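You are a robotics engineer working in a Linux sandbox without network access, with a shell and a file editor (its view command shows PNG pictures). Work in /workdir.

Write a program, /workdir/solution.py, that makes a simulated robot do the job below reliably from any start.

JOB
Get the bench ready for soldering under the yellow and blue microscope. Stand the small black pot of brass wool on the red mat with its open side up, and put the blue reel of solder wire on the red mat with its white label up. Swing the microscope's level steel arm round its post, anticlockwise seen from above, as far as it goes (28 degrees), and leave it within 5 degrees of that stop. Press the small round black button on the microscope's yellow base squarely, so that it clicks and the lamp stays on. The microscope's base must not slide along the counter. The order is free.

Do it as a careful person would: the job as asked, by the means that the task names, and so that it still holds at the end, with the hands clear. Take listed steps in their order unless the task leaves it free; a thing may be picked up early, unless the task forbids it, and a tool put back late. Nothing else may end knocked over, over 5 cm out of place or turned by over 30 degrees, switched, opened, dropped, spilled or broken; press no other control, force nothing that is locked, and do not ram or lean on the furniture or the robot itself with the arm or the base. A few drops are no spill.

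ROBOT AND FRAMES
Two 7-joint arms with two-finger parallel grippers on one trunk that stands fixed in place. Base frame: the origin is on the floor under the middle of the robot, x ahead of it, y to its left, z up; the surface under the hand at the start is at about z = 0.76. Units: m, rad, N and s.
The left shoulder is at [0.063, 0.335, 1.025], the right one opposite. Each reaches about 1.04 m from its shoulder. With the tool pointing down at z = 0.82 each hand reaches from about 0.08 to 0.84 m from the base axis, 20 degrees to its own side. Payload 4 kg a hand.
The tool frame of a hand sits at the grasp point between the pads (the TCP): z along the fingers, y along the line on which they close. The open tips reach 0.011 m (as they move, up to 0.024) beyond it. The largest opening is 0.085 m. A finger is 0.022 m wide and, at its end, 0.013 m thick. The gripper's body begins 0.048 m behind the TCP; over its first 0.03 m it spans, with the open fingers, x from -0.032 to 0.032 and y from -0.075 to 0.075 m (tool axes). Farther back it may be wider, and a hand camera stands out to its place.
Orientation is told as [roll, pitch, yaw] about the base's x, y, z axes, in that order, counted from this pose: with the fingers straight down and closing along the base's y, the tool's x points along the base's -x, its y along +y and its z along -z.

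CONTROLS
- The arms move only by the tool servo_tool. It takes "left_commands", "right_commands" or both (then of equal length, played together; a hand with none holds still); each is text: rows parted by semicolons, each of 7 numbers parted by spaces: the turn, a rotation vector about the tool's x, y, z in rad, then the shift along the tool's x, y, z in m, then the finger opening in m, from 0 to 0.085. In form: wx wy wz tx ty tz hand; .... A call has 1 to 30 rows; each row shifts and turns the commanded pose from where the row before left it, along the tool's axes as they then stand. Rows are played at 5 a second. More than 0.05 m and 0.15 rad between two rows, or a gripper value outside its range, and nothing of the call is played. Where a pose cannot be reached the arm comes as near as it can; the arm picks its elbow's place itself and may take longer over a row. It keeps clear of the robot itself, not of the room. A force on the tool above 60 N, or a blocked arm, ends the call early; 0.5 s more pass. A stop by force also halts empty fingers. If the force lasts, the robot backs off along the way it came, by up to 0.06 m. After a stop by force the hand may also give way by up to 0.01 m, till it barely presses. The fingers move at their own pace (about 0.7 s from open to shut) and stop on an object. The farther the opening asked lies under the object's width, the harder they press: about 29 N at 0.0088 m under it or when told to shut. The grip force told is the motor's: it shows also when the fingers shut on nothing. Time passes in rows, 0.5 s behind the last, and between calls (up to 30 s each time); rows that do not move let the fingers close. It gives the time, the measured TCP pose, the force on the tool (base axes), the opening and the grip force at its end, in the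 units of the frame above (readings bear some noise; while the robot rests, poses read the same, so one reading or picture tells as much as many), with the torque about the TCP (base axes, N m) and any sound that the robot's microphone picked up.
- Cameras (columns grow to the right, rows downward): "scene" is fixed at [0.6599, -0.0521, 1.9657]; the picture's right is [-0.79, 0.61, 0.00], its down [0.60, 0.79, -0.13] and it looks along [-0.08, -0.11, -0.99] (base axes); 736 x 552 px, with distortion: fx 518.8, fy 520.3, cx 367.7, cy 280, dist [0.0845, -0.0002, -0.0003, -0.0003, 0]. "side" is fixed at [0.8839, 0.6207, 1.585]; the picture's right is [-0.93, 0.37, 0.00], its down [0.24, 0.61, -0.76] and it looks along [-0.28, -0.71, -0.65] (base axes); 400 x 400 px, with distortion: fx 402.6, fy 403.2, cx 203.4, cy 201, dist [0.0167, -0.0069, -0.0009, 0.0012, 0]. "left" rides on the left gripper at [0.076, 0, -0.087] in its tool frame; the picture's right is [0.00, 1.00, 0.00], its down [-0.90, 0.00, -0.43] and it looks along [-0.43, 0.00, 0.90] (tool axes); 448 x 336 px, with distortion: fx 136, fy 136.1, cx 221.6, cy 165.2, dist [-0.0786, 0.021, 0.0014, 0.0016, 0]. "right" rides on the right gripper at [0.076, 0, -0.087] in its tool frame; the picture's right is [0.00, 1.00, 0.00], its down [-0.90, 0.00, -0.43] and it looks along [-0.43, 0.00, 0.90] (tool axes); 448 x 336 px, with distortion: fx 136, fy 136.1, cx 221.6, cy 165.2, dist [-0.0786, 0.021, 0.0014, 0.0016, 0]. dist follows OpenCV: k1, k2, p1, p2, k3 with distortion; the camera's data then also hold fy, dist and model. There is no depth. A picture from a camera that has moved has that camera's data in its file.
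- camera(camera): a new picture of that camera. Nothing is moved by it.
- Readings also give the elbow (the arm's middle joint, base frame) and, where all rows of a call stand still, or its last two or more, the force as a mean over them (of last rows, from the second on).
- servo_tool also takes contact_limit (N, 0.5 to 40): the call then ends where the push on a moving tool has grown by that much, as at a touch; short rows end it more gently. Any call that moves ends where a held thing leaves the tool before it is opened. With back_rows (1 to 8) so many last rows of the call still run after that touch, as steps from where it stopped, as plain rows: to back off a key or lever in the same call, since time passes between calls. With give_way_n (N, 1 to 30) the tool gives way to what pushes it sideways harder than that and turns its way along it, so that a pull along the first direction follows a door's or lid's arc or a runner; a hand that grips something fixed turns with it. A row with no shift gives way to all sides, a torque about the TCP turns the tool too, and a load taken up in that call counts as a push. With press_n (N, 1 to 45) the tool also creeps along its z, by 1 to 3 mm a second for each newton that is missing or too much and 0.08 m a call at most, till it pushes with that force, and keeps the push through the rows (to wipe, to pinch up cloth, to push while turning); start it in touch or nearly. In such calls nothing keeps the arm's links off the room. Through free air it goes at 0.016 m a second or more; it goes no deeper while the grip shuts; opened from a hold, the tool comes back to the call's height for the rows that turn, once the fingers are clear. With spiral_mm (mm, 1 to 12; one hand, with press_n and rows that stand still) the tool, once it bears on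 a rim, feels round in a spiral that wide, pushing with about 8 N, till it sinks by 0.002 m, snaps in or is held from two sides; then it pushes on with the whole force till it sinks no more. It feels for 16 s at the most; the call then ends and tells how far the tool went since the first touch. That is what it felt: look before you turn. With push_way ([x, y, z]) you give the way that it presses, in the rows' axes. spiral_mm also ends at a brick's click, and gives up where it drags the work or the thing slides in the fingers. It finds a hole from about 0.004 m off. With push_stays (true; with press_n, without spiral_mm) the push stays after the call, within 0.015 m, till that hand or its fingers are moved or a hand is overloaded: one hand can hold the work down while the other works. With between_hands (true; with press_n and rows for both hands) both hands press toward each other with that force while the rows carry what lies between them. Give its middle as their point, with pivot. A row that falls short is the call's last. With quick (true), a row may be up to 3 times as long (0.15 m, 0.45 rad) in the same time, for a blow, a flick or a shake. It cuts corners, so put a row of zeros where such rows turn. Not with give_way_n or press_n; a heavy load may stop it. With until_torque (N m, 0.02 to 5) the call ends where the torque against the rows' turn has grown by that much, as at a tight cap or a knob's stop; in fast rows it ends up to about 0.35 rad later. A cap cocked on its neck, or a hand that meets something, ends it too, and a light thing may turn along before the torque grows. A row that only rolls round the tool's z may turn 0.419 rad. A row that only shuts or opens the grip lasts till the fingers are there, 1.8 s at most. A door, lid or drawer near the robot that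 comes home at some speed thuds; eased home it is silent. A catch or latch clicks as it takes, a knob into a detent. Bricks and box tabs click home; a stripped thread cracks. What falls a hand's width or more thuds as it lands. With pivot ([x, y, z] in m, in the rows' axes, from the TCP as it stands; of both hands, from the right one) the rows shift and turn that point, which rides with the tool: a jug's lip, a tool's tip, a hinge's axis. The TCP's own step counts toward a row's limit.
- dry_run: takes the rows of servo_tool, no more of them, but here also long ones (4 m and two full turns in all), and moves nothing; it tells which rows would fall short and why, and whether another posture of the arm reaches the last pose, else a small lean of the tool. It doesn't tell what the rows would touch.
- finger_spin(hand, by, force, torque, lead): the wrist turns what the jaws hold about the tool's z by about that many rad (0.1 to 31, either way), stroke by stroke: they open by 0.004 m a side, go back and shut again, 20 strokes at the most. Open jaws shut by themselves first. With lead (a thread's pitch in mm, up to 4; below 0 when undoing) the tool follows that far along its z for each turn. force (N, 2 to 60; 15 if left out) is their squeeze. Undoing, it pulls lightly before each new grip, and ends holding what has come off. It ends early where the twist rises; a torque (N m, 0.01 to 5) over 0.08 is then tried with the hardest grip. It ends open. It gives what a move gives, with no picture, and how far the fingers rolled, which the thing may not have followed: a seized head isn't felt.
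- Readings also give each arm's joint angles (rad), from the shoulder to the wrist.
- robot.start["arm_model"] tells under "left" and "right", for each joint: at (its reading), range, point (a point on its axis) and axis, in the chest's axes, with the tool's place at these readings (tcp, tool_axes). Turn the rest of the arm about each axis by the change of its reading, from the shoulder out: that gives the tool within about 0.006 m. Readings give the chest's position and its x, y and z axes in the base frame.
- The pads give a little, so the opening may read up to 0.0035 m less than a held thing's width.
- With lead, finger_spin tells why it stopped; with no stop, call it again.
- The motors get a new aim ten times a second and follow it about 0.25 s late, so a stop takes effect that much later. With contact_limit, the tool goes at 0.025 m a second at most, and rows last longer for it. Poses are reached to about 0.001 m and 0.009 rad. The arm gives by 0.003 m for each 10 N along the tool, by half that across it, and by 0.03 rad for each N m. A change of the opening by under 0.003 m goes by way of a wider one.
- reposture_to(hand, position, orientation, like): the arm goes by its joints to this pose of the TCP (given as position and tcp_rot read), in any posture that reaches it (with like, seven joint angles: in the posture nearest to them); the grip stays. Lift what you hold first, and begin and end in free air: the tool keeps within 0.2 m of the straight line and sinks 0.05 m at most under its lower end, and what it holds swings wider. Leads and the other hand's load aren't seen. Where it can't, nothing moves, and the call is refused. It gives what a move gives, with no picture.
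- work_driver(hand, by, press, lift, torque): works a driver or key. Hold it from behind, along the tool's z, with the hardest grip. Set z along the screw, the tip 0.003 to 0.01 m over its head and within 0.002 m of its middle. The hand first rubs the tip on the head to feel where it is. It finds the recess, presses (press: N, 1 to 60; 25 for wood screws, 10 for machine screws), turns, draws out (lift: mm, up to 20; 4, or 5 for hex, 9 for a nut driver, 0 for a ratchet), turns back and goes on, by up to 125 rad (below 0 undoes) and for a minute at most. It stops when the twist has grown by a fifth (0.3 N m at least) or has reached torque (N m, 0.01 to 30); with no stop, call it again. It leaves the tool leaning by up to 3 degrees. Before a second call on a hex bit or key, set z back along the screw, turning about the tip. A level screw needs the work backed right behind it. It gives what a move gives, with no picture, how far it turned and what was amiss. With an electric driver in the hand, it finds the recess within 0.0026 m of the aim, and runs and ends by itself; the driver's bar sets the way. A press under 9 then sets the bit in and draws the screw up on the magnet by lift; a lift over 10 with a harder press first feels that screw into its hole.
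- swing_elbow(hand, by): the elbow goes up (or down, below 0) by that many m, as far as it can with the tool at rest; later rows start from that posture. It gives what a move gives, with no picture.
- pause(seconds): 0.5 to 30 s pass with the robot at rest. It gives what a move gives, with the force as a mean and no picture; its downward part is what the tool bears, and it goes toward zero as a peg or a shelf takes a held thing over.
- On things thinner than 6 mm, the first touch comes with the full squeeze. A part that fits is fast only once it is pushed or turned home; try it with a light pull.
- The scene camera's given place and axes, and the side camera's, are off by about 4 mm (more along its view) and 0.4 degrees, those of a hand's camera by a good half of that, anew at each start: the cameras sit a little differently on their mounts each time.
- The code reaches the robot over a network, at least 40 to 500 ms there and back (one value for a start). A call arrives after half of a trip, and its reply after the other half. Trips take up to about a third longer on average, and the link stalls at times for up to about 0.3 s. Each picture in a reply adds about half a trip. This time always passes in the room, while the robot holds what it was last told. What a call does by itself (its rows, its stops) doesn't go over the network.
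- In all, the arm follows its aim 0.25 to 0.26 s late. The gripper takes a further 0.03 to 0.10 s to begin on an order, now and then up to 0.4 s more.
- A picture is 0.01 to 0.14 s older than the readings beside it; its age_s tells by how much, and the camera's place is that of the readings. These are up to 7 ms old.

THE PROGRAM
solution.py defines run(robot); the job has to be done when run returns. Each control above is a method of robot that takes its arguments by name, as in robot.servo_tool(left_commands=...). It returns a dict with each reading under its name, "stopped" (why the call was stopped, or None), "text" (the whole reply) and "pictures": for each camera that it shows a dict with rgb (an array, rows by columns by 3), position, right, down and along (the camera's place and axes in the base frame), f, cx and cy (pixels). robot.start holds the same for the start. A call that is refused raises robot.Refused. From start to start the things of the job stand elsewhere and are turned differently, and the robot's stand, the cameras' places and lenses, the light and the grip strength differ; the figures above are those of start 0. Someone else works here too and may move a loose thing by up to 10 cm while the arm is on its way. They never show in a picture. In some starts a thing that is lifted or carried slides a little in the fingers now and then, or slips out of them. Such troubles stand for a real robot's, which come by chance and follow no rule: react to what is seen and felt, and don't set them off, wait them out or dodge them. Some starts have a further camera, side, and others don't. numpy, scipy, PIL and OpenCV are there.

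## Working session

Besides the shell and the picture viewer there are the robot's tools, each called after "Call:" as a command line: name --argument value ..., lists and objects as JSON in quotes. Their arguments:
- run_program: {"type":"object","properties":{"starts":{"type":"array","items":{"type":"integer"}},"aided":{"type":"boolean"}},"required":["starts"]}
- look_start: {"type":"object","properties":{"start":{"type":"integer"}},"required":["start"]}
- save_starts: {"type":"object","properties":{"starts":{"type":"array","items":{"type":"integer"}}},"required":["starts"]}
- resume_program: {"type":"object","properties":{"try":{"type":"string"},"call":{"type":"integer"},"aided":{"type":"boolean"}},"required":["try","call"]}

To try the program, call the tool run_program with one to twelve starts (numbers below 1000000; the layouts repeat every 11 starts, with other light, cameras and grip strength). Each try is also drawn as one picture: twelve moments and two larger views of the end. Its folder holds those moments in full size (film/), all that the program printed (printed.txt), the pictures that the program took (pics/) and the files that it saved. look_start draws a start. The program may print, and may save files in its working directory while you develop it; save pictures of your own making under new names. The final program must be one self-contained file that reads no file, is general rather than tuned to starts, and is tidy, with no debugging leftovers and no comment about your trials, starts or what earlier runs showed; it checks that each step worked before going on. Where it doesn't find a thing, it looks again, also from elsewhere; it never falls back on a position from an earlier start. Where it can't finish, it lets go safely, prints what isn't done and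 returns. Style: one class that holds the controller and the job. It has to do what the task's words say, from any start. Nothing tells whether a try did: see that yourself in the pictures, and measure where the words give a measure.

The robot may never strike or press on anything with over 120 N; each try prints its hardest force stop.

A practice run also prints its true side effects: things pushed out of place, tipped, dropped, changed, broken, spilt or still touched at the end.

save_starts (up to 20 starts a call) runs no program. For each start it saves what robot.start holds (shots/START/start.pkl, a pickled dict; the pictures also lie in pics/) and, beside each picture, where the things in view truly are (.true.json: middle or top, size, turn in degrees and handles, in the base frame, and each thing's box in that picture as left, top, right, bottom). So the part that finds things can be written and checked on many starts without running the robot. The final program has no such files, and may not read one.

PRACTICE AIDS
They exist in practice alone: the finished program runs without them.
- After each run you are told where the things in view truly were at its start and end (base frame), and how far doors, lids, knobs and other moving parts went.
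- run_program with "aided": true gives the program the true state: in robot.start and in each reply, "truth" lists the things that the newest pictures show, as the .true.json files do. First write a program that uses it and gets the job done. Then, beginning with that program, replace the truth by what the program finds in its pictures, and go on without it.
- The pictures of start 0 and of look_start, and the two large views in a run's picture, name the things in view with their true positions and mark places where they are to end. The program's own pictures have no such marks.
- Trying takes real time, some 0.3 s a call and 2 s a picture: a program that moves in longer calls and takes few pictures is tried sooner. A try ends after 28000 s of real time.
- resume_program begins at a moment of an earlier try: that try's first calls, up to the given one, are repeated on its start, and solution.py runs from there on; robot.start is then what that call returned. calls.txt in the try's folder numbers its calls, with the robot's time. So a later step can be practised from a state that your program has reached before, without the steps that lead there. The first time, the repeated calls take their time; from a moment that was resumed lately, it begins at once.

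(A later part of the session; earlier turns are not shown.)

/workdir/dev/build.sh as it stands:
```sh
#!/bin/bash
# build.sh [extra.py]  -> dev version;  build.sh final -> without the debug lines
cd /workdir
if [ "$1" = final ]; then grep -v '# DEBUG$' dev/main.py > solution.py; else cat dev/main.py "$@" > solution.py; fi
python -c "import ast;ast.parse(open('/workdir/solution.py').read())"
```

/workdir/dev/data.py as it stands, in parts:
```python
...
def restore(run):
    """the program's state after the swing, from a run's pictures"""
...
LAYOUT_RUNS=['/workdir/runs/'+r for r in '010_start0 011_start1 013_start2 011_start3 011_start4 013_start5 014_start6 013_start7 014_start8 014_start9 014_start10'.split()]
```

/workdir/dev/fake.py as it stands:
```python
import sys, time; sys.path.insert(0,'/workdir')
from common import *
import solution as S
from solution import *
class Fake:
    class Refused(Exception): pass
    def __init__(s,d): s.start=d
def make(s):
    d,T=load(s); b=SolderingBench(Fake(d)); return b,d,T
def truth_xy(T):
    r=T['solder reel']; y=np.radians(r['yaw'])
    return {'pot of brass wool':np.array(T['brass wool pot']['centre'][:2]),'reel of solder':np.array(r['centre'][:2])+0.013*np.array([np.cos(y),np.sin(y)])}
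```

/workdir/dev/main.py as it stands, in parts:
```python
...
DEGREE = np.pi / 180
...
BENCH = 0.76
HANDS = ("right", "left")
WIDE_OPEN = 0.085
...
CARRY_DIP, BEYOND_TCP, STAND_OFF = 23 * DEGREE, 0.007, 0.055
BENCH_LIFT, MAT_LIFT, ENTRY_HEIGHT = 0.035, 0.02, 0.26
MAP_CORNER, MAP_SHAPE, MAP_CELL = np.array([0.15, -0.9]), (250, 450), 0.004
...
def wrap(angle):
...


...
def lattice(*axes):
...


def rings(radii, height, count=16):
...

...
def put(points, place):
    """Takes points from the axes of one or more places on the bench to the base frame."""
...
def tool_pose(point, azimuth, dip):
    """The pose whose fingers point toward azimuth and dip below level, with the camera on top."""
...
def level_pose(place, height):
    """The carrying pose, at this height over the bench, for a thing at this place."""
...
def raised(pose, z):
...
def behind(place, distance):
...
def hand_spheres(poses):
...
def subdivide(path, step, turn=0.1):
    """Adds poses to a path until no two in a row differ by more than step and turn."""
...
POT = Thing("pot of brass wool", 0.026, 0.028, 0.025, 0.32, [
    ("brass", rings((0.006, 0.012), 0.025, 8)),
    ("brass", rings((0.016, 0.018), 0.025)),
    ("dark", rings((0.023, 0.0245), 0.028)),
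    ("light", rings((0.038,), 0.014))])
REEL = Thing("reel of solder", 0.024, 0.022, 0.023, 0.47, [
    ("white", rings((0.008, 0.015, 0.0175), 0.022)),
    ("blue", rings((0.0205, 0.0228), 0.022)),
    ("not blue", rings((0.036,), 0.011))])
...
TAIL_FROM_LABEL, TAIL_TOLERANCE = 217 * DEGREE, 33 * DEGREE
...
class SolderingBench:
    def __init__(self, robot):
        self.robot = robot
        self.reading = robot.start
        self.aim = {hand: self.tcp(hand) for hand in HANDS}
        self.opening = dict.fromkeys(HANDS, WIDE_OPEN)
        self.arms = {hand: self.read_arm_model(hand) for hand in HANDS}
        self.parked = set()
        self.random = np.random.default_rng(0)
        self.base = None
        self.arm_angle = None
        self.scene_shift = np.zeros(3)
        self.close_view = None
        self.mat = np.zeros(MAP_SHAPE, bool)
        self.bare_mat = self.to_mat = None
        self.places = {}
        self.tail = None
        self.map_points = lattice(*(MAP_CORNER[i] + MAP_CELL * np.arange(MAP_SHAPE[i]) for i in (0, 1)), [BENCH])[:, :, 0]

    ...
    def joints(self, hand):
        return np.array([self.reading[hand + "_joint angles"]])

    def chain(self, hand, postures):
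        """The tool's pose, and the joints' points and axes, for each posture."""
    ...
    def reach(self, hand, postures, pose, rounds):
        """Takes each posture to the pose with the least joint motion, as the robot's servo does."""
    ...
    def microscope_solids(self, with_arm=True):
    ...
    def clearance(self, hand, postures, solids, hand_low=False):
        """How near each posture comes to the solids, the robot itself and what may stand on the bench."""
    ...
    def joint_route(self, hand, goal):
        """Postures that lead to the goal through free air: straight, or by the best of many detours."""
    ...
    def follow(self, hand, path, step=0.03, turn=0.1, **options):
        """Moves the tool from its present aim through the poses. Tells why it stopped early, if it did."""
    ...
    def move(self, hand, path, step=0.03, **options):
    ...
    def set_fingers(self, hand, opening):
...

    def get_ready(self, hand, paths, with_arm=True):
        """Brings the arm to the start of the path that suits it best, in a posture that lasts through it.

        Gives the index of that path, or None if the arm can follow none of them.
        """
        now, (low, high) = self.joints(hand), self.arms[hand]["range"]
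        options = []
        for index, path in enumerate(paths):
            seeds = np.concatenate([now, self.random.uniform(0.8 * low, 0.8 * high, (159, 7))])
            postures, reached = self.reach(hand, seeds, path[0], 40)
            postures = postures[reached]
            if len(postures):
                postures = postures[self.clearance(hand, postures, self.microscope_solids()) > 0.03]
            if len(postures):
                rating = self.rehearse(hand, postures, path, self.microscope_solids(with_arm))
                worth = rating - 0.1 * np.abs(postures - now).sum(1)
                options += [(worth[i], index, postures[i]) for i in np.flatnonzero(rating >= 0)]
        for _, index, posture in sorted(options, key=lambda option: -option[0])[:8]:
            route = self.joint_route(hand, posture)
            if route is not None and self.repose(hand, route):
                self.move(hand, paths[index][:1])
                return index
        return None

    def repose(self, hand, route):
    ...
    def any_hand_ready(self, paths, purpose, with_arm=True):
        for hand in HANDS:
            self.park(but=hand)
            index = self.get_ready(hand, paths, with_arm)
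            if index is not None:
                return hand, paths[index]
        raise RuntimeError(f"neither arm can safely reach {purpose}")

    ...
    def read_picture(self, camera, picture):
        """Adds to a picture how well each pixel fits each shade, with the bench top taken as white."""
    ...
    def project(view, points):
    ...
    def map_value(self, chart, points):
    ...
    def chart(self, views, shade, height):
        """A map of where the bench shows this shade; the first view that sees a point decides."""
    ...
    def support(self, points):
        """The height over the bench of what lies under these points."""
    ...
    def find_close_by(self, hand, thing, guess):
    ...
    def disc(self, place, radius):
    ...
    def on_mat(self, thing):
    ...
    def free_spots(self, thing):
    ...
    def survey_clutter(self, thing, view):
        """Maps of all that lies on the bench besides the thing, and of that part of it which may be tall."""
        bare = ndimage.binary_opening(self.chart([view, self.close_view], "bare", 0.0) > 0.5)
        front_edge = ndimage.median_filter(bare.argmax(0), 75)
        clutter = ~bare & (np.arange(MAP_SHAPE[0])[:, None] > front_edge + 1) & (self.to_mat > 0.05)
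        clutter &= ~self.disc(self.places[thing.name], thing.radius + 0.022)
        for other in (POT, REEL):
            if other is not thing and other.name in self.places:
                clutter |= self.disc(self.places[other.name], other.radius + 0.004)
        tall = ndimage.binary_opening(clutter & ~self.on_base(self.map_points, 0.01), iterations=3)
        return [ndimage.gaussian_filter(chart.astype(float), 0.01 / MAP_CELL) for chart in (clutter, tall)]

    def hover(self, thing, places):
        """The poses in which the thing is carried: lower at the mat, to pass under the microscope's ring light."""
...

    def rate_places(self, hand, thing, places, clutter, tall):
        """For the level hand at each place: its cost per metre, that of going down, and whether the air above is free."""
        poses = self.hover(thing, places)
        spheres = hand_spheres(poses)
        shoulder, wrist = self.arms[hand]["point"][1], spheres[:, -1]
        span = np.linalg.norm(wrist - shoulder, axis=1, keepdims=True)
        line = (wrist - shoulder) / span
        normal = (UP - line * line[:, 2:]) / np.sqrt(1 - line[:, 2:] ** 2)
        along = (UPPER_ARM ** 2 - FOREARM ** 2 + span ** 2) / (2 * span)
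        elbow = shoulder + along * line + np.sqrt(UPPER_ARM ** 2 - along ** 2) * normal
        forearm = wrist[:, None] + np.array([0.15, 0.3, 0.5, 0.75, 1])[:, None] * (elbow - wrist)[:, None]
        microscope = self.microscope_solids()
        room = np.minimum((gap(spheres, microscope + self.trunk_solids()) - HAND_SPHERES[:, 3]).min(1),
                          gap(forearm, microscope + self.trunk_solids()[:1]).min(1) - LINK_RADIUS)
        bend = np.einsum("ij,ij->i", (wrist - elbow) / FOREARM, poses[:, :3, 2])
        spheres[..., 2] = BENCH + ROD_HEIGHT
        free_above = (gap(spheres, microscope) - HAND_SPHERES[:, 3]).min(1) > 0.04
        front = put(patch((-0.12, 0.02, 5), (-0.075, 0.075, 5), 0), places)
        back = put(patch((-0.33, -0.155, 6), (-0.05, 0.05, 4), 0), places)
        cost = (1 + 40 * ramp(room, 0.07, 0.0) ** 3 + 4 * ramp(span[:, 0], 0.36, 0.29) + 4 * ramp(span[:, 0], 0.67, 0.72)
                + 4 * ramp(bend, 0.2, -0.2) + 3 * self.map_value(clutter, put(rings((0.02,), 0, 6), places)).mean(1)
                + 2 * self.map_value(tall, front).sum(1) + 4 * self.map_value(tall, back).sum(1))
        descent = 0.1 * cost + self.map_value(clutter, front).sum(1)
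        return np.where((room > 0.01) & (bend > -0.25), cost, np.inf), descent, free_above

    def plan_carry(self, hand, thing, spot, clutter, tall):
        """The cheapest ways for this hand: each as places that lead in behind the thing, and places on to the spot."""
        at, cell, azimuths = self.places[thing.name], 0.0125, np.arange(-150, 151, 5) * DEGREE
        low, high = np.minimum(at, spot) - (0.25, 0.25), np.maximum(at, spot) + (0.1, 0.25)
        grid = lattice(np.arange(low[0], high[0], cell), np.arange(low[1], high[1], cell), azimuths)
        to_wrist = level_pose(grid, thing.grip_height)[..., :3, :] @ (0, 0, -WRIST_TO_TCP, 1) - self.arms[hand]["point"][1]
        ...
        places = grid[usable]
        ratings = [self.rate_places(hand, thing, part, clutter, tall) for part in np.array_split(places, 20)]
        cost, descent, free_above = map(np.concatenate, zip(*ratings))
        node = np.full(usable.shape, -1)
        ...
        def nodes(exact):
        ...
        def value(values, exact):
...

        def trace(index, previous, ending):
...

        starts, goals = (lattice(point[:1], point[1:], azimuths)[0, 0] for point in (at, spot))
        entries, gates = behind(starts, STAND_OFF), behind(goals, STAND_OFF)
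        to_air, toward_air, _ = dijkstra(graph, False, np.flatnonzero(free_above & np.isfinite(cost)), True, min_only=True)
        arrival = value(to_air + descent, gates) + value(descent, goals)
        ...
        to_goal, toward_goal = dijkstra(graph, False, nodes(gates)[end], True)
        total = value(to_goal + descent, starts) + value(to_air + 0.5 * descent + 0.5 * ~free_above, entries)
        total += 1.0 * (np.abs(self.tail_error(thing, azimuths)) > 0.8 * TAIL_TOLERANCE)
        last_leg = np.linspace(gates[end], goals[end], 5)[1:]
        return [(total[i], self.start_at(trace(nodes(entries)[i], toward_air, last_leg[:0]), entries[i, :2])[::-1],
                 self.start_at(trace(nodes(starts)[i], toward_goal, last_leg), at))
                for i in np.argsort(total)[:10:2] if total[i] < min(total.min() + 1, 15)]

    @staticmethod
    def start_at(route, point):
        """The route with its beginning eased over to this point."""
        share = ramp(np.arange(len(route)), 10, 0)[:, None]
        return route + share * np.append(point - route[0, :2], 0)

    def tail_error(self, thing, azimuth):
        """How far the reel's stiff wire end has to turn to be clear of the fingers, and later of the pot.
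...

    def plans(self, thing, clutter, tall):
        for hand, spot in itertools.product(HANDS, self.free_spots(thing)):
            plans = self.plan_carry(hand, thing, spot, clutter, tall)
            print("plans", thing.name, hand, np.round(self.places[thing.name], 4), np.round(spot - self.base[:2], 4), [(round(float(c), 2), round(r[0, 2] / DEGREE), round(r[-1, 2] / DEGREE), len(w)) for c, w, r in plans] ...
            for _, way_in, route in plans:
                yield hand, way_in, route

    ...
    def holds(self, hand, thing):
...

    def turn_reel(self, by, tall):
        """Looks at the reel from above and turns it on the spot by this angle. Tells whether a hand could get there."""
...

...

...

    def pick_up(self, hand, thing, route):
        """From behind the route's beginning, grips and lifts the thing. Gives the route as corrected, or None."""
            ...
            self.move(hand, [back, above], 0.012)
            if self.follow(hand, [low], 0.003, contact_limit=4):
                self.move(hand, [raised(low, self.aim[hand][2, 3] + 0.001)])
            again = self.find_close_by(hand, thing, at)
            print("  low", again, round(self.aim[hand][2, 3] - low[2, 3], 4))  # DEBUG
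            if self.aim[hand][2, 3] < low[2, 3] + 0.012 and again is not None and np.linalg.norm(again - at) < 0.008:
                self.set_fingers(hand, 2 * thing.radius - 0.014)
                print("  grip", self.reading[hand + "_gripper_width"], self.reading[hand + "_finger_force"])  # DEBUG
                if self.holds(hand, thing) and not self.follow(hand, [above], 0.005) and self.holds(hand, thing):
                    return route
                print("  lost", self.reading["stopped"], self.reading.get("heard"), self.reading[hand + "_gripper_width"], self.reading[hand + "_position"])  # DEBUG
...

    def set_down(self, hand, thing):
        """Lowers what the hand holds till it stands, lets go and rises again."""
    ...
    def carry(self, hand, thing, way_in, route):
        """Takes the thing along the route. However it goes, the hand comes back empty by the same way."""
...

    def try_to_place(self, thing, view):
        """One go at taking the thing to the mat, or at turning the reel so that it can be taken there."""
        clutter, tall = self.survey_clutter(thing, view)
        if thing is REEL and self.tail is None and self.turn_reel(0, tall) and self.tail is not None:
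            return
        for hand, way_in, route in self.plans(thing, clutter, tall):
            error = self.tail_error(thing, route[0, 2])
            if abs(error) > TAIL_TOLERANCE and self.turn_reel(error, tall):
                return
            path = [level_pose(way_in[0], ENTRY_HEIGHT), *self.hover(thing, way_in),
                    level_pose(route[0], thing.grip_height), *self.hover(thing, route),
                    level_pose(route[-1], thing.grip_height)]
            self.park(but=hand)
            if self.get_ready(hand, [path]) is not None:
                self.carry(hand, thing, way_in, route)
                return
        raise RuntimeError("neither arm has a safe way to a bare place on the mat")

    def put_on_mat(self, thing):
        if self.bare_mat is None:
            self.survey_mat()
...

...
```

```bash
cd /workdir/dev; cat > t_feas1.py <<'EOF'
from data import *
b,T,view,p,F=restore('/workdir/runs/015_start22')
b.places={REEL.name:np.array([0.2614,-0.1049]),POT.name:np.array([0.4296,-0.1684])}; b.tail=(63+217)*DEGREE
# parked postures
def park(b,hand):
    side=np.sign(b.arms[hand]['point'][1][1]); low,high=b.arms[hand]['range']
    ps,ok=b.reach(hand,b.random.uniform(.8*low,.8*high,(100,7)),tool_pose(np.array([0.33,0.6*side,BENCH+0.45]),0.,85*DEGREE),40)
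    ps=ps[ok]; e=b.chain(hand,ps)[1][:,3,2]; b.reading=dict(b.reading); b.reading[hand+'_joint angles']=list(ps[e.argmax()])
park(b,'left'); park(b,'right')
c,tall=b.survey_clutter(REEL,view)
for hand,way_in,route in b.plans(REEL,c,tall):
    thing=REEL
    path = [level_pose(way_in[0], ENTRY_HEIGHT), *b.hover(thing, way_in), level_pose(route[0], thing.grip_height), *b.hover(thing, route), level_pose(route[-1], thing.grip_height)]
    low,high=b.arms[hand]['range']
    ps,ok=b.reach(hand,b.random.uniform(.8*low,.8*high,(160,7)),path[0],40); ps=ps[ok]
    cl=b.clearance(hand,ps,b.microscope_solids()); print('reached',len(ps),'clear',(cl>0.03).sum(), np.sort(cl)[-3:])
    ps=ps[cl>0.03]
    if not len(ps): continue
    P=subdivide(path,0.02); able=np.ones(len(ps),bool); tr=[]
    for pose in P:
        ps,r=b.reach(hand,ps,pose,3); able&=r; tr.append(ps)
    tr=np.array(tr); room=b.clearance(hand,tr.reshape(-1,7),b.microscope_solids(),True).reshape(len(tr),-1)
    slack=np.minimum(tr-low,high-tr)
    for i in np.argsort(-room.min(0)-able)[:4]:
        print(able[i],round(room[:,i].min(),4),room[:,i].argmin(),len(P),round(slack[:,i].min(),3),np.unravel_index(slack[:,i].argmin(),slack[:,i].shape))
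    print(np.round(route[::6],3))
    break
EOF
python t_feas1.py
```

```text
plans reel of solder right [ 0.2614 -0.1049] [0.2864 0.2446] [(2.96, -80, 25, 7), (3.81, -70, 25, 7)]
reached 8 clear 0 [-0.052     -0.052     -0.0517712]
reached 48 clear 0 [-0.00563889 -0.00560001 -0.00525369]
plans reel of solder right [ 0.2614 -0.1049] [0.2944 0.2446] [(2.96, -80, 25, 7), (3.81, -70, 25, 7)]
reached 12 clear 0 [-0.052 -0.052 -0.052]
reached 49 clear 0 [-0.0050519  -0.00494064 -0.00488145]
plans reel of solder right [ 0.2614 -0.1049] [0.3024 0.2446] [(3.08, -80, 20, 7), (3.92, -70, 20, 7)]
reached 11 clear 0 [-0.052      -0.052      -0.05041229]
reached 44 clear 0 [-0.00566238 -0.00564612 -0.00561498]
plans reel of solder left [ 0.2614 -0.1049] [0.2864 0.2446] [(2.67, -105, 20, 7), (3.41, -110, 20, 7)]
reached 101 clear 84 [0.08004634 0.08004635 0.08004638]
True 0.0131 83 84 0.231 (np.int64(6), np.int64(3))
True 0.0131 83 84 0.231 (np.int64(6), np.int64(3))
True 0.0131 83 84 0.232 (np.int64(6), np.int64(3))
True 0.0131 83 84 0.232 (np.int64(6), np.int64(3))
[[ 0.261 -0.105 -1.833]
 [ 0.299 -0.1   -1.829]
 [ 0.374 -0.08  -1.677]
 [ 0.449 -0.08  -1.418]
 [ 0.524 -0.084 -1.046]
 [ 0.599 -0.092 -0.524]
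 [ 0.674 -0.093 -0.179]
 [ 0.749 -0.115 -0.156]
 [ 0.801 -0.08   0.244]
 [ 0.869 -0.026  0.349]]
```

```bash
cd /workdir/dev; cp main.py main_v2.py; python - <<'EOF'
s=open('main.py').read()
def rep(a,b):
    global s
    assert s.count(a)==1,(s.count(a),a)
    s=s.replace(a,b)

# split get_ready
rep('''    def get_ready(self, hand, paths, with_arm=True):
        """Brings the arm to the start of the path that suits it best, in a posture that lasts through it.

        Gives the index of that path, or None if the arm can follow none of them.
        """
        now, (low, high) = self.joints(hand), self.arms[hand]["range"]
''','''    def postures_for(self, hand, paths, with_arm=True):
        """The best postures from which the arm can follow one of the paths, each with that path's index."""
        now, (low, high) = self.joints(hand), self.arms[hand]["range"]
''')
rep('''                options += [(worth[i], index, postures[i]) for i in np.flatnonzero(rating >= 0)]
        for _, index, posture in sorted(options, key=lambda option: -option[0])[:8]:
            route''','''                options += [(worth[i], index, postures[i]) for i in np.flatnonzero(rating >= 0)]
        return [option[1:] for option in sorted(options, key=lambda option: -option[0])[:8]]

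    def get_ready(self, hand, paths, with_arm=True):
        """Brings the arm to the start of the path that suits it best. Gives that path's index, or None."""
        self.park(but=hand)
        for index, posture in self.postures_for(hand, paths, with_arm):
            route''')
rep('''        for hand in HANDS:
            self.park(but=hand)
            index = self.get_ready(hand, paths, with_arm)
            if index is not None:
                return hand, paths[index]''','''        for hand in HANDS:
            self.park(but=hand)
            index = self.get_ready(hand, paths, with_arm)
            if index is not None:
                return hand, paths[index]''')
s=s.replace('''Gives that path's index, or None."""
        self.park(but=hand)
''','''Gives that path's index, or None."""
''')

# survey
rep('''        """Maps of all that lies on the bench besides the thing, and of that part of it which may be tall."""
        bare = ndimage.binary_opening(self.chart([view, self.close_view], "bare", 0.0) > 0.5)
        front_edge = ndimage.median_filter(bare.argmax(0), 75)
        clutter = ~bare & (np.arange(MAP_SHAPE[0])[:, None] > front_edge + 1) & (self.to_mat > 0.05)
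        clutter &= ~self.disc(self.places[thing.name], thing.radius + 0.022)
''','''        """Maps the bench, all that lies on it besides the thing, and that part of it which may be tall."""
        bare = ndimage.binary_opening(self.chart([view, self.close_view], "bare", 0.0) > 0.5)
        bench = np.arange(MAP_SHAPE[0])[:, None] > ndimage.median_filter(bare.argmax(0), 75) + 1
        clutter = bench & ~bare & (self.to_mat > 0.05) & ~self.disc(self.places[thing.name], thing.radius + 0.022)
''')
rep('''        return [ndimage.gaussian_filter(chart.astype(float), 0.01 / MAP_CELL) for chart in (clutter, tall)]
''','''        self.bench = bench
        self.clutter, self.tall = (ndimage.gaussian_filter(chart * 1.0, 0.01 / MAP_CELL) for chart in (clutter, tall))

    def open_places(self):
        """Two places with room all round on the bare bench, between the robot and the microscope."""
        room = ndimage.distance_transform_edt(self.bench & (self.clutter < 0.3), MAP_CELL)
        wanted = self.base[:2] * (1 - 0.24 / np.linalg.norm(self.base[:2]))
        cost = np.linalg.norm(self.map_points[..., :2] - wanted, axis=2) - 4 * np.minimum(room, 0.1)
        places = []
        for _ in range(2):
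            places.append(self.map_points.reshape(-1, 3)[cost.argmin(), :2])
            cost[self.disc(places[-1], 0.1)] = np.inf
        return places
''')
rep('''        self.bare_mat = self.to_mat = None
''','''        self.bare_mat = self.to_mat = None
        self.bench = self.clutter = self.tall = None
''')
rep('''    def rate_places(self, hand, thing, places, clutter, tall):''','''    def rate_places(self, hand, thing, places):''')
rep('''3 * self.map_value(clutter, put(rings((0.02,), 0, 6), places)).mean(1)
                + 2 * self.map_value(tall, front).sum(1) + 4 * self.map_value(tall, back).sum(1))
        descent = 0.1 * cost + self.map_value(clutter, front).sum(1)''','''3 * self.map_value(self.clutter, put(rings((0.02,), 0, 6), places)).mean(1)
                + 2 * self.map_value(self.tall, front).sum(1) + 4 * self.map_value(self.tall, back).sum(1))
        descent = 0.1 * cost + self.map_value(self.clutter, front).sum(1)''')
rep('''    def plan_carry(self, hand, thing, spot, clutter, tall):
        """The cheapest ways for this hand: each as places that lead in behind the thing, and places on to the spot."""
        at, cell, azimuths = self.places[thing.name], 0.0125, np.arange(-150, 151, 5) * DEGREE
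        low, high = np.minimum(at, spot) - (0.25, 0.25), np.maximum(at, spot) + (0.1, 0.25)
''','''    def plan_carry(self, hand, thing, spot):
        """The cheapest ways for this hand to take the thing to the spot, from where it is or from an open place.

        Each is a cost, the places that lead in behind the thing, and the places from there to the spot.
        """
        origins, cell, azimuths = [self.places[thing.name], *self.open_places()], 0.0125, np.arange(-150, 151, 5) * DEGREE
        low, high = np.min([*origins, spot], 0) - (0.25, 0.25), np.max([*origins, spot], 0) + (0.1, 0.25)
''')
rep('''self.rate_places(hand, thing, part, clutter, tall)''','''self.rate_places(hand, thing, part)''')
rep('''        starts, goals = (lattice(point[:1], point[1:], azimuths)[0, 0] for point in (at, spot))
        entries, gates = behind(starts, STAND_OFF), behind(goals, STAND_OFF)
''','''        goals = lattice(spot[:1], spot[1:], azimuths)[0, 0]
        gates = behind(goals, STAND_OFF)
''')
rep('''        total = value(to_goal + descent, starts) + value(to_air + 0.5 * descent + 0.5 * ~free_above, entries)
        total += 1.0 * (np.abs(self.tail_error(thing, azimuths)) > 0.8 * TAIL_TOLERANCE)
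        last_leg = np.linspace(gates[end], goals[end], 5)[1:]
        return [(total[i], self.start_at(trace(nodes(entries)[i], toward_air, last_leg[:0]), entries[i, :2])[::-1],
                 self.start_at(trace(nodes(starts)[i], toward_goal, last_leg), at))
                for i in np.argsort(total)[:10:2] if total[i] < min(total.min() + 1, 15)]
''','''        last_leg = np.linspace(gates[end], goals[end], 5)[1:]
        plans = []
        for at in origins:
            starts = lattice(at[:1], at[1:], azimuths)[0, 0]
            entries = behind(starts, STAND_OFF)
            total = value(to_goal + descent, starts) + value(to_air + 0.5 * descent + 0.5 * ~free_above, entries)
            total += np.abs(self.tail_error(thing, azimuths)) > 0.8 * TAIL_TOLERANCE if at is origins[0] else 1.7
            plans += [(total[i], self.start_at(trace(nodes(entries)[i], toward_air, last_leg[:0]), entries[i, :2])[::-1],
                       self.start_at(trace(nodes(starts)[i], toward_goal, last_leg), at))
                      for i in np.argsort(total)[:8:2] if total[i] < 15]
        return sorted(plans, key=lambda plan: plan[0])
''')
rep('''    def plans(self, thing, clutter, tall):
        for hand, spot in itertools.product(HANDS, self.free_spots(thing)):
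            plans = self.plan_carry(hand, thing, spot, clutter, tall)
            print("plans", thing.name, hand, np.round(self.places[thing.name], 4), np.round(spot - self.base[:2], 4), [(round(float(c), 2), round(r[0, 2] / DEGREE), round(r[-1, 2] / DEGREE), len(w)) for c, w, r in plans])  # DEBUG
''','''    def plans(self, thing):
        for hand, spot in itertools.product(HANDS, self.free_spots(thing)):
            plans = self.plan_carry(hand, thing, spot)
            print("plans", thing.name, hand, np.round(self.places[thing.name], 4), np.round(spot - self.base[:2], 4), [(round(float(c), 2), *np.round(r[0, :2], 2).tolist(), round(r[0, 2] / DEGREE)) for c, w, r in plans[:3]])  # DEBUG
''')

a=s.index('    def turn_reel(self'); b=s.index('    def pick_up(self')
s=s[:a]+'''    def grip(self, hand, thing):
        self.set_fingers(hand, 2 * thing.radius - 0.014)
        print("  grip", self.reading[hand + "_gripper_width"], self.reading[hand + "_finger_force"])  # DEBUG
        return self.holds(hand, thing)

    def lower(self, hand, pose):
        """Takes the open fingers gently down round a thing. Tells whether they came low enough to grip it."""
        if self.follow(hand, [pose], 0.003, contact_limit=4):
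            self.move(hand, [raised(pose, self.aim[hand][2, 3] + 0.001)])
            print("  touched", round(self.aim[hand][2, 3] - pose[2, 3], 4))  # DEBUG
        return self.aim[hand][2, 3] < pose[2, 3] + 0.012

    def rearrange(self, thing, shift, turn):
        """Looks at the thing from above and, with a grip from there, shifts and turns it as told.

        Tells whether a hand could get there.
        """
        def way(azimuth):
            low = thing.grip_height + 0.004
            high = low + 0.04 * shift.any()
            share, height = np.transpose([(0, 0.3), (0, 0.08), (0, low), (0, high), (0.5, high),
                                          (1, high), (1, low), (1, 0.08), (1, 0.3)])
            points = np.column_stack([at + share[:, None] * shift, floor + height])
            return tool_pose(points, azimuth + share * turn, np.pi / 2)

        def risk(path):
            fingers = path[2, :3, 3] + np.outer((-0.045, 0.045), path[2, :3, 1])
            tall = self.map_value(self.tall, hand_spheres(subdivide(path[2:6], 0.02)))
            return tall.sum(1).max() + 2 * self.map_value(self.clutter, fingers).sum()

        at, tail = self.places[thing.name], self.tail
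        floor = BENCH + self.support(at[None])[0]
        azimuths = np.arange(8) * np.pi / 4
        if thing is REEL and tail is not None:
            azimuths = tail + np.array([-35, 5, 145, 185]) * DEGREE
        risks = np.array([risk(way(azimuth)) for azimuth in azimuths])
        azimuths = azimuths[risks < risks.min() + 0.3]
        for hand in HANDS:
            self.park(but=hand)
            index = self.get_ready(hand, [way(azimuth) for azimuth in azimuths])
            if index is not None:
                break
        else:
            return False
        try:
            self.move(hand, way(azimuths[index])[1:2], 0.02)
            expected, at = at, self.find_close_by(hand, thing, at)
            print("  from above", hand, at, "shift", np.round(shift, 3), "turn by", round(turn / DEGREE))  # DEBUG
            as_expected = at is not None and np.linalg.norm(at - expected) < 0.02
            if as_expected and (turn or shift.any()) and (tail is None or abs(wrap(self.tail - tail)) < 0.3):
                path = way(azimuths[index])
                self.opening[hand] = 2 * thing.radius + 0.016
                self.move(hand, path[1:2], 0.005)
                if self.lower(hand, path[2]) and self.grip(hand, thing):
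                    if not self.follow(hand, path[3:4], 0.005):
                        self.follow(hand, path[4:6], 0.015, 0.08, until_torque=0.5)
                    print("  rearranged", self.reading["stopped"])  # DEBUG
                    if self.holds(hand, thing):
                        self.set_down(hand, thing)
                self.set_fingers(hand, 2 * thing.radius + 0.016)
                self.move(hand, [raised(self.aim[hand], floor + 0.08)], 0.008)
                self.find_close_by(hand, thing, self.aim[hand][:2, 3])
        finally:
            self.set_fingers(hand, WIDE_OPEN)
            self.follow(hand, [raised(self.aim[hand], floor + 0.3)], 0.025)
        return True

'''+s[b:]
rep('''            if self.follow(hand, [low], 0.003, contact_limit=4):
                self.move(hand, [raised(low, self.aim[hand][2, 3] + 0.001)])
            again = self.find_close_by(hand, thing, at)
            print("  low", again, round(self.aim[hand][2, 3] - low[2, 3], 4))  # DEBUG
            if self.aim[hand][2, 3] < low[2, 3] + 0.012 and again is not None and np.linalg.norm(again - at) < 0.008:
                self.set_fingers(hand, 2 * thing.radius - 0.014)
                print("  grip", self.reading[hand + "_gripper_width"], self.reading[hand + "_finger_force"])  # DEBUG
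                if self.holds(hand, thing) and not self.follow(hand, [above], 0.005) and self.holds(hand, thing):
''','''            again = self.find_close_by(hand, thing, at) if self.lower(hand, low) else None
            if again is not None and np.linalg.norm(again - at) < 0.008:
                if self.grip(hand, thing) and not self.follow(hand, [above], 0.005) and self.holds(hand, thing):
''')
a=s.index('    def try_to_place(self'); b=s.index('    def put_on_mat(self')
s=s[:a]+'''    def try_to_place(self, thing, view):
        """One go at taking the thing to the mat, or at rearranging it so that it can be taken there."""
        self.survey_clutter(thing, view)
        if thing is REEL and self.tail is None and self.rearrange(REEL, np.zeros(2), 0) and self.tail is not None:
            return
        for hand, way_in, route in self.plans(thing):
            path = [level_pose(way_in[0], ENTRY_HEIGHT), *self.hover(thing, way_in),
                    level_pose(route[0], thing.grip_height), *self.hover(thing, route),
                    level_pose(route[-1], thing.grip_height)]
            shift, turn = np.round(route[0, :2] - self.places[thing.name], 3), self.tail_error(thing, route[0, 2])
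            self.park(but=hand)
            if shift.any() or abs(turn) > TAIL_TOLERANCE:
                if self.postures_for(hand, [path]) and self.rearrange(thing, shift, turn):
                    return
            if not shift.any() and self.get_ready(hand, [path]) is not None:
                self.carry(hand, thing, way_in, route)
                return
        raise RuntimeError("neither arm has a safe way to a bare place on the mat")

'''+s[b:]
open('main.py','w').write(s)
EOF
./build.sh; cat > t_feas2.py <<'EOF'
from data import *
import io,contextlib
def park(b,hand):
    side=np.sign(b.arms[hand]['point'][1][1]); low,high=b.arms[hand]['range']
    ps,ok=b.reach(hand,b.random.uniform(.8*low,.8*high,(100,7)),tool_pose(np.array([0.33,0.6*side,BENCH+0.45]),0.,85*DEGREE),40)
    ps=ps[ok]; e=b.chain(hand,ps)[1][:,3,2]; b.reading=dict(b.reading); b.reading[hand+'_joint angles']=list(ps[e.argmax()])
if __name__=='__main__':
  for run in ['/workdir/runs/015_start22']+LAYOUT_RUNS[1:]:
    b,T,view,p,F=restore(run); park(b,'left'); park(b,'right')
    xy=truth_xy(T); b.places=dict(xy); b.tail=(T['solder reel']['yaw']+217)*DEGREE
    for thing in (REEL,POT):
        t0=time.time(); b.survey_clutter(thing,view); print(run[-12:],np.round(b.open_places(),3).tolist())
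        for hand,way_in,route in b.plans(thing):
            path = [level_pose(way_in[0], ENTRY_HEIGHT), *b.hover(thing, way_in), level_pose(route[0], thing.grip_height), *b.hover(thing, route), level_pose(route[-1], thing.grip_height)]
            ok=len(b.postures_for(hand,[path])); print('   ',hand,np.round(route[0],2),ok,round(time.time()-t0))
            if ok: break
        b.places[thing.name]=route[-1,:2]
EOF
python t_feas2.py
```

```text
/015_start22 [[0.314, -0.096], [0.314, -0.244]]
plans reel of solder right [ 0.2725 -0.1039] [0.2864 0.2446] [(3.87, 0.27, -0.1, -75), (4.01, 0.31, -0.24, -70), (4.04, 0.31, -0.24, -65)]
    right [ 0.27 -0.1  -1.31] 0 8
    right [ 0.31 -0.24 -1.22] 4 9
/015_start22 [[0.378, -0.168], [0.406, -0.072]]
plans pot of brass wool right [ 0.432 -0.174] [0.2244 0.2486] [(1.29, 0.43, -0.17, -70), (1.4, 0.43, -0.17, -75), (1.55, 0.43, -0.17, -80)]
    right [ 0.43 -0.17 -1.22] 2 6
s/011_start1 [[0.39, -0.204], [0.33, -0.284]]
plans reel of solder right [ 0.3291 -0.3862] [0.2894 0.2454] [(2.84, 0.33, -0.39, -90), (2.88, 0.33, -0.39, -100), (2.92, 0.33, -0.39, -85)]
    right [ 0.33 -0.39 -1.57] 8 8
s/011_start1 [[0.39, -0.204], [0.438, -0.292]]
plans pot of brass wool right [ 0.473 -0.351] [0.2274 0.2494] [(2.31, 0.47, -0.35, -55), (2.41, 0.47, -0.35, -50), (2.76, 0.39, -0.2, -55)]
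    right [ 0.47 -0.35 -0.96] 8 8
s/013_start2 [[0.378, -0.172], [0.438, -0.092]]
plans reel of solder right [0.3701 0.0892] [0.2856 0.2416] [(2.71, 0.37, 0.09, 100), (2.72, 0.37, 0.09, 95), (3.13, 0.44, -0.09, -40)]
    right [0.37 0.09 1.74] 8 7
s/013_start2 [[0.378, -0.172], [0.438, -0.252]]
plans pot of brass wool right [ 0.408 -0.343] [0.2236 0.2456] [(1.2, 0.41, -0.34, -70), (1.31, 0.41, -0.34, -65), (1.43, 0.41, -0.34, -85)]
    right [ 0.41 -0.34 -1.22] 8 7
s/011_start3 [[0.478, -0.16], [0.47, -0.06]]
plans reel of solder right [ 0.4662 -0.1791] [0.2862 0.2436] [(2.73, 0.47, -0.18, 75), (2.86, 0.47, -0.18, 80), (3.37, 0.47, -0.06, -40)]
    right [ 0.47 -0.18  1.31] 8 7
s/011_start3 [[0.39, -0.08], [0.49, -0.056]]
plans pot of brass wool right [ 0.351 -0.118] [0.2242 0.2476] [(1.45, 0.35, -0.12, -60), (1.64, 0.35, -0.12, -70), (1.77, 0.35, -0.12, 95)]
    right [ 0.35 -0.12 -1.05] 1 7
s/011_start4 [[0.366, -0.092], [0.45, -0.032]]
plans reel of solder right [0.4363 0.0355] [0.2839 0.2458] [(3.05, 0.44, 0.04, -30), (3.23, 0.44, 0.04, -50), (3.29, 0.45, -0.03, -40)]
    right [ 0.44  0.04 -0.52] 0 8
    right [ 0.44  0.04 -0.87] 0 8
    right [ 0.45 -0.03 -0.7 ] 3 8
s/011_start4 [[0.374, -0.108], [0.322, -0.02]]
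plans pot of brass wool right [ 0.419 -0.213] [0.2219 0.2478] [(1.12, 0.42, -0.21, -45), (1.13, 0.42, -0.21, -55), (1.17, 0.42, -0.21, -65)]
    right [ 0.42 -0.21 -0.79] 8 7
s/013_start5 [[0.39, -0.208], [0.33, -0.128]]
plans reel of solder right [ 0.3923 -0.1479] [0.2852 0.2446] [(2.44, 0.39, -0.15, -55), (2.51, 0.39, -0.15, -60), (2.61, 0.39, -0.15, -65)]
    right [ 0.39 -0.15 -0.96] 3 8
s/013_start5 [[0.39, -0.284], [0.302, -0.228]]
plans pot of brass wool right [ 0.323 -0.471] [0.2232 0.2486] [(1.36, 0.32, -0.47, -105), (1.38, 0.32, -0.47, -115), (1.43, 0.32, -0.47, -120)]
    right [ 0.32 -0.47 -1.83] 8 7
s/014_start6 [[0.402, -0.216], [0.406, -0.116]]
plans reel of solder right [ 0.3455 -0.3398] [0.2907 0.2454] [(3.16, 0.35, -0.34, -110), (3.3, 0.35, -0.34, -105), (3.45, 0.41, -0.12, -50)]
    right [ 0.35 -0.34 -1.92] 8 7
s/014_start6 [[0.39, -0.208], [0.33, -0.128]]
plans pot of brass wool right [ 0.278 -0.168] [0.2247 0.2474] [(1.38, 0.28, -0.17, -75), (1.51, 0.28, -0.17, -70), (1.67, 0.28, -0.17, -90)]
    right [ 0.28 -0.17 -1.31] 0 8
    right [ 0.28 -0.17 -1.22] 2 8
s/013_start7 [[0.374, -0.104], [0.326, -0.016]]
plans reel of solder right [ 0.3715 -0.1553] [0.2856 0.2435] [(3.19, 0.37, -0.16, 95), (3.25, 0.37, -0.16, -75), (3.29, 0.37, -0.16, -70)]
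    right [ 0.37 -0.16  1.66] 6 9
s/013_start7 [[0.366, -0.032], [0.45, -0.088]]
plans pot of brass wool right [ 0.258 -0.169] [0.2236 0.2475] [(1.93, 0.26, -0.17, -80), (2.05, 0.26, -0.17, -85), (2.3, 0.26, -0.17, -95)]
    right [ 0.26 -0.17 -1.4 ] 0 7
    right [ 0.26 -0.17 -1.48] 0 7
    right [ 0.26 -0.17 -1.66] 0 7
    right [ 0.26 -0.17  1.92] 8 8
s/014_start8 [[0.362, -0.044], [0.314, 0.044]]
plans reel of solder right [0.3109 0.0351] [0.2895 0.2448] [(4.07, 0.36, -0.04, -65), (4.31, 0.36, -0.04, -55), (4.69, 0.31, 0.04, 110)]
    right [ 0.36 -0.04 -1.13] 0 7
    right [ 0.36 -0.04 -0.96] 0 7
    right [0.31 0.04 1.92] 8 8
s/014_start8 [[0.382, -0.072], [0.438, 0.012]]
plans pot of brass wool right [ 0.378 -0.281] [0.2275 0.2468] [(1.34, 0.38, -0.28, -60), (1.35, 0.38, -0.28, -70), (1.4, 0.38, -0.28, -80)]
    right [ 0.38 -0.28 -1.05] 8 8
s/014_start9 [[0.37, -0.104], [0.322, -0.016]]
plans reel of solder right [0.3664 0.0886] [0.288  0.2451] [(3.01, 0.37, 0.09, 95), (3.17, 0.37, 0.09, 90), (3.34, 0.37, 0.09, 105)]
    right [0.37 0.09 1.66] 8 7
s/014_start9 [[0.37, -0.104], [0.322, -0.192]]
plans pot of brass wool right [ 0.413 -0.3  ] [0.226  0.2471] [(2.3, 0.41, -0.3, -50), (2.37, 0.41, -0.3, -60), (2.76, 0.41, -0.3, -70)]
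    right [ 0.41 -0.3  -0.87] 8 8
/014_start10 [[0.43, -0.18], [0.43, -0.08]]
plans reel of solder right [0.2913 0.0483] [0.2883 0.2459] [(1.86, 0.29, 0.05, 115), (1.88, 0.29, 0.05, 125), (1.89, 0.29, 0.05, 130)]
    right [0.29 0.05 2.01] 8 9
/014_start10 [[0.43, -0.18], [0.43, -0.08]]
plans pot of brass wool right [ 0.385 -0.386] [0.2263 0.2499] [(1.38, 0.38, -0.39, -80), (1.41, 0.38, -0.39, -90), (1.45, 0.38, -0.39, -75)]
    right [ 0.38 -0.39 -1.4 ] 7 8
```

```bash
cd /workdir/dev; python - <<'EOF'
s=open('main.py').read()
def rep(a,b):
    global s
    assert s.count(a)==1,(s.count(a),a)
    s=s.replace(a,b)
rep('''    def open_places(self):
        """Two places with room all round on the bare bench, between the robot and the microscope."""
''','''    def open_places(self, hand):
        """Two places with room all round on the bare bench, ahead of this arm and short of the microscope."""
''')
rep('''        wanted = self.base[:2] * (1 - 0.24 / np.linalg.norm(self.base[:2]))
''','''        wanted = (self.base[0] - 0.23, 0.8 * self.arms[hand]["point"][1][1])
''')
rep('''        origins, cell, azimuths = [self.places[thing.name], *self.open_places()], 0.0125, np.arange(-150, 151, 5) * DEGREE
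''','''        origins = [self.places[thing.name], *self.open_places(hand)]
        cell, azimuths = 0.0125, np.arange(-150, 151, 5) * DEGREE
''')
open('main.py','w').write(s)
EOF
./build.sh; cat > t_feas3.py <<'EOF'
from t_feas2 import *
class Moved(Exception): pass
def prep(run):
    b,T,view,p,F=restore(run); park(b,'left'); park(b,'right')
    # paint the two things out of the picture
    rgb=np.array(p['rgb']).copy(); m=np.zeros(rgb.shape[:2],np.uint8)
    for xy in truth_xy(T).values():
        r,c=b.project(view,put([(0,0,0.012)],(*xy,0))); cv2.circle(m,(int(c[0]),int(r[0])),24,255,-1)
    rgb[m>0]=np.median(rgb[(cv2.dilate(m,np.ones((9,9)))>0)&(m==0)],axis=0); p=dict(p,rgb=rgb)
    view=b.read_picture('scene',p); b.close_view=view
    log=[]
    def get_ready(hand,paths,with_arm=True):
        for i,po in b.postures_for(hand,paths,with_arm):
            if b.joint_route(hand,po) is not None: b.hand=hand; return i
    b.get_ready=get_ready; b.park=lambda but=None:None
    def move(*a,**k): raise Moved
    b.move=move; b.set_fingers=lambda *a:None; b.follow=lambda *a,**k:None
    orig=b.rearrange
    def rearrange(thing,shift,turn):
        try: r=orig(thing,shift,turn)
        except Moved:
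            b.places[thing.name]=b.places[thing.name]+shift
            if thing is REEL: b.tail+=turn
            log.append(f'{b.hand[0]}:shift{np.round(b.places[thing.name],2) if shift.any() else ""} turn {turn/DEGREE:.0f}'); return True
        log.append('no-rearr'); return r
    b.rearrange=rearrange
    def carry(hand,thing,way_in,route):
        log.append(f'{hand[0]}:carry az {route[0,2]/DEGREE:.0f} tailerr {b.tail_error(thing,route[0,2])/DEGREE:.0f}'); b.places[thing.name]=route[-1,:2]
    b.carry=carry
    return b,view,log
if __name__=='__main__':
  seed=int(sys.argv[1]); rng=np.random.default_rng(seed)
  for k in range(int(sys.argv[2])):
    run=(['/workdir/runs/015_start22']+LAYOUT_RUNS[1:])[rng.integers(11)]
    b,view,log=prep(run); bare=b.chart([view],'bare',0.)>0.5
    b.places={POT.name:np.zeros(2)}; b.survey_clutter(POT,view); room=ndimage.distance_transform_edt(b.bench&(b.clutter<0.4),MAP_CELL)
    while True:
        P=rng.uniform((0.2,-0.57),(0.56,0.2),(2,2))
        if (b.map_value(room,P)>0.035).all() and np.linalg.norm(P[0]-P[1])>0.075: break
    b.places={REEL.name:P[0],POT.name:P[1]}; b.tail=rng.uniform(-np.pi,np.pi); t0=time.time()
    for thing in (REEL,POT):
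        log.append(f'| {thing.name[:3]} {np.round(b.places[thing.name],2)}')
        with contextlib.redirect_stdout(io.StringIO()):
            try:
                for _ in range(5):
                    b.try_to_place(thing,view)
                    if b.on_mat(thing): break
                else: log.append('LOOP')
            except RuntimeError as e: log.append('FAIL')
    print(np.round(b.base[:2],2),*log,f'{time.time()-t0:.0f}s',flush=True)
EOF
export OMP_NUM_THREADS=1 OPENBLAS_NUM_THREADS=1; (timeout 560 python t_feas3.py 1 16 > f1.out 2>&1 & timeout 560 python t_feas3.py 2 16 > f2.out 2>&1; wait); cat f1.out f2.out
```

```text
[ 0.6  -0.32] | ree [0.35 0.07] r:shift turn -75 r:carry az 115 tailerr 0 | pot [ 0.35 -0.15] r:carry az 100 tailerr 0 29s
[ 0.6  -0.32] | ree [ 0.47 -0.16] r:shift turn 41 r:carry az -30 tailerr 0 | pot [0.32 0.04] r:carry az 110 tailerr 0 29s
[ 0.6  -0.32] | ree [ 0.55 -0.01] r:shift turn 112 r:carry az -10 tailerr 0 | pot [ 0.39 -0.36] r:carry az -65 tailerr -0 25s
[ 0.6  -0.17] | ree [ 0.51 -0.11] r:carry az -15 tailerr -18 | pot [0.29 0.08] r:carry az 120 tailerr 0 18s
[ 0.6  -0.17] | ree [ 0.47 -0.46] no-rearr r:shift[ 0.37 -0.27] turn -163 r:carry az -60 tailerr 0 | pot [ 0.5  -0.04] r:carry az -10 tailerr -0 29s
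[ 0.6  -0.32] | ree [0.27 0.05] r:carry az 120 tailerr -8 | pot [ 0.27 -0.51] r:carry az -120 tailerr -0 20s
[ 0.6  -0.17] | ree [ 0.28 -0.08] r:shift turn -119 r:carry az 115 tailerr 0 | pot [0.49 0.17] r:carry az 30 tailerr 0 32s
[ 0.6  -0.17] | ree [0.37 0.12] r:shift turn -84 r:carry az 105 tailerr 0 | pot [ 0.35 -0.12] r:carry az -60 tailerr -0 29s
[ 0.6  -0.32] | ree [ 0.31 -0.04] r:shift turn -72 r:carry az 110 tailerr 0 | pot [ 0.26 -0.26] r:carry az -75 tailerr -0 23s
[ 0.6  -0.17] | ree [ 0.34 -0.01] r:shift[ 0.31 -0.29] turn 158 r:carry az -70 tailerr 0 | pot [ 0.44 -0.24] r:carry az -50 tailerr -0 29s
[ 0.65 -0.22] | ree [ 0.49 -0.31] r:shift[ 0.43 -0.17] turn 136 r:carry az -45 tailerr 0 | pot [ 0.4  -0.42] r:carry az -80 tailerr -0 32s
[ 0.6  -0.32] | ree [ 0.5  -0.01] r:carry az -25 tailerr 23 | pot [ 0.33 -0.22] r:carry az -65 tailerr -0 12s
[ 0.6  -0.32] | ree [0.41 0.18] r:shift[ 0.37 -0.26] turn -153 r:carry az -60 tailerr 0 | pot [0.48 0.04] r:carry az 5 tailerr 0 25s
[ 0.6  -0.32] | ree [0.41 0.14] r:shift turn -128 r:carry az 80 tailerr 0 | pot [ 0.45 -0.18] r:carry az -40 tailerr -0 27s
[ 0.6  -0.26] | ree [ 0.28 -0.47] r:carry az -100 tailerr -26 | pot [0.38 0.03] r:carry az 95 tailerr 0 16s
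[ 0.6  -0.32] | ree [ 0.48 -0.17] r:carry az -30 tailerr 5 | pot [0.25 0.17] r:carry az 110 tailerr 0 17s
[ 0.6  -0.17] | ree [ 0.44 -0.14] r:shift turn -106 r:carry az -45 tailerr 0 | pot [ 0.25 -0.24] r:carry az -80 tailerr -0 28s
[ 0.6  -0.27] | ree [ 0.34 -0.43] r:shift turn 109 r:carry az -110 tailerr 0 | pot [ 0.32 -0.18] r:carry az -65 tailerr -0 34s
[ 0.6  -0.17] | ree [0.31 0.14] r:shift[ 0.37 -0.17] turn -124 r:carry az 95 tailerr -0 | pot [ 0.37 -0.04] r:carry az 95 tailerr 0 26s
[ 0.6  -0.07] | ree [0.42 0.07] r:shift[ 0.37 -0.27] turn -2 r:carry az -60 tailerr 0 | pot [ 0.38 -0.04] r:carry az 90 tailerr 0 32s
[ 0.6  -0.07] | ree [0.38 0.17] r:shift turn 70 r:carry az 90 tailerr 0 | pot [ 0.28 -0.04] r:carry az 115 tailerr 0 30s
[ 0.6  -0.32] | ree [ 0.31 -0.53] r:shift[ 0.44 -0.2 ] turn -48 r:carry az -40 tailerr 0 | pot [ 0.34 -0.29] r:carry az -70 tailerr -0 26s
[ 0.6  -0.32] | ree [ 0.42 -0.27] r:shift turn -172 r:carry az -55 tailerr 0 | pot [0.36 0.05] r:carry az 100 tailerr 0 42s
[ 0.6  -0.26] | ree [0.4  0.04] r:shift turn 57 r:carry az 95 tailerr 0 | pot [0.35 0.18] r:carry az 95 tailerr 0 25s
[ 0.6  -0.26] | ree [ 0.27 -0.15] r:shift[ 0.43 -0.19] turn 129 r:carry az -45 tailerr 5 | pot [ 0.3  -0.49] r:carry az -105 tailerr -0 27s
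[ 0.65 -0.27] | ree [ 0.45 -0.5 ] r:carry az 20 tailerr -25 | pot [ 0.37 -0.12] r:carry az 100 tailerr 0 22s
[ 0.6  -0.17] | ree [0.4  0.17] r:shift turn -130 r:carry az 40 tailerr 0 | pot [ 0.46 -0.  ] r:carry az -35 tailerr -0 31s
[ 0.6  -0.17] | ree [0.43 0.16] r:carry az 40 tailerr -24 | pot [ 0.26 -0.17] r:carry az 120 tailerr 0 19s
[ 0.6  -0.26] | ree [ 0.3  -0.02] r:carry az 110 tailerr 22 | pot [ 0.29 -0.51] r:carry az -105 tailerr -0 18s
[ 0.6  -0.32] | ree [ 0.27 -0.21] l:shift turn 74 r:carry az 115 tailerr 0 | pot [0.27 0.05] r:carry az 120 tailerr 0 31s
[ 0.65 -0.27] | ree [ 0.55 -0.3 ] no-rearr no-rearr no-rearr no-rearr no-rearr no-rearr no-rearr no-rearr no-rearr r:carry az -40 tailerr 45 | pot [ 0.44 -0.01] r:carry az 85 tailerr 0 25s
[ 0.65 -0.22] | ree [ 0.43 -0.4 ] r:shift turn 53 r:carry az -70 tailerr 0 | pot [ 0.54 -0.09] r:carry az -15 tailerr -0 25s
```

```bash
cd /workdir/dev; cat > x_drop.py <<'EOF'


class Dropper(SolderingBench):
    schedule = {REEL.name: [-0.035, 0.075, 0.16], POT.name: [-0.035, 0.075, 0.18]}

    def glide(self, hand, thing, route):
        todo = self.schedule[thing.name]
        if todo and self.holds(hand, thing) and route[-1, 0] > route[0, 0]:
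            i = np.argmax(route[:, 0] - self.base[0] > todo.pop(0))
            if i > 0:
                super().glide(hand, thing, route[:i + 1])
            print("DROP", thing.name, np.round(route[i] - self.base, 3), self.reading["t"])
            self.set_fingers(hand, WIDE_OPEN)
            return "dropped"
        return super().glide(hand, thing, route)


def run(robot):
    Dropper(robot).run()
EOF
./build.sh dev/x_drop.py
```

```text
(no output)
```

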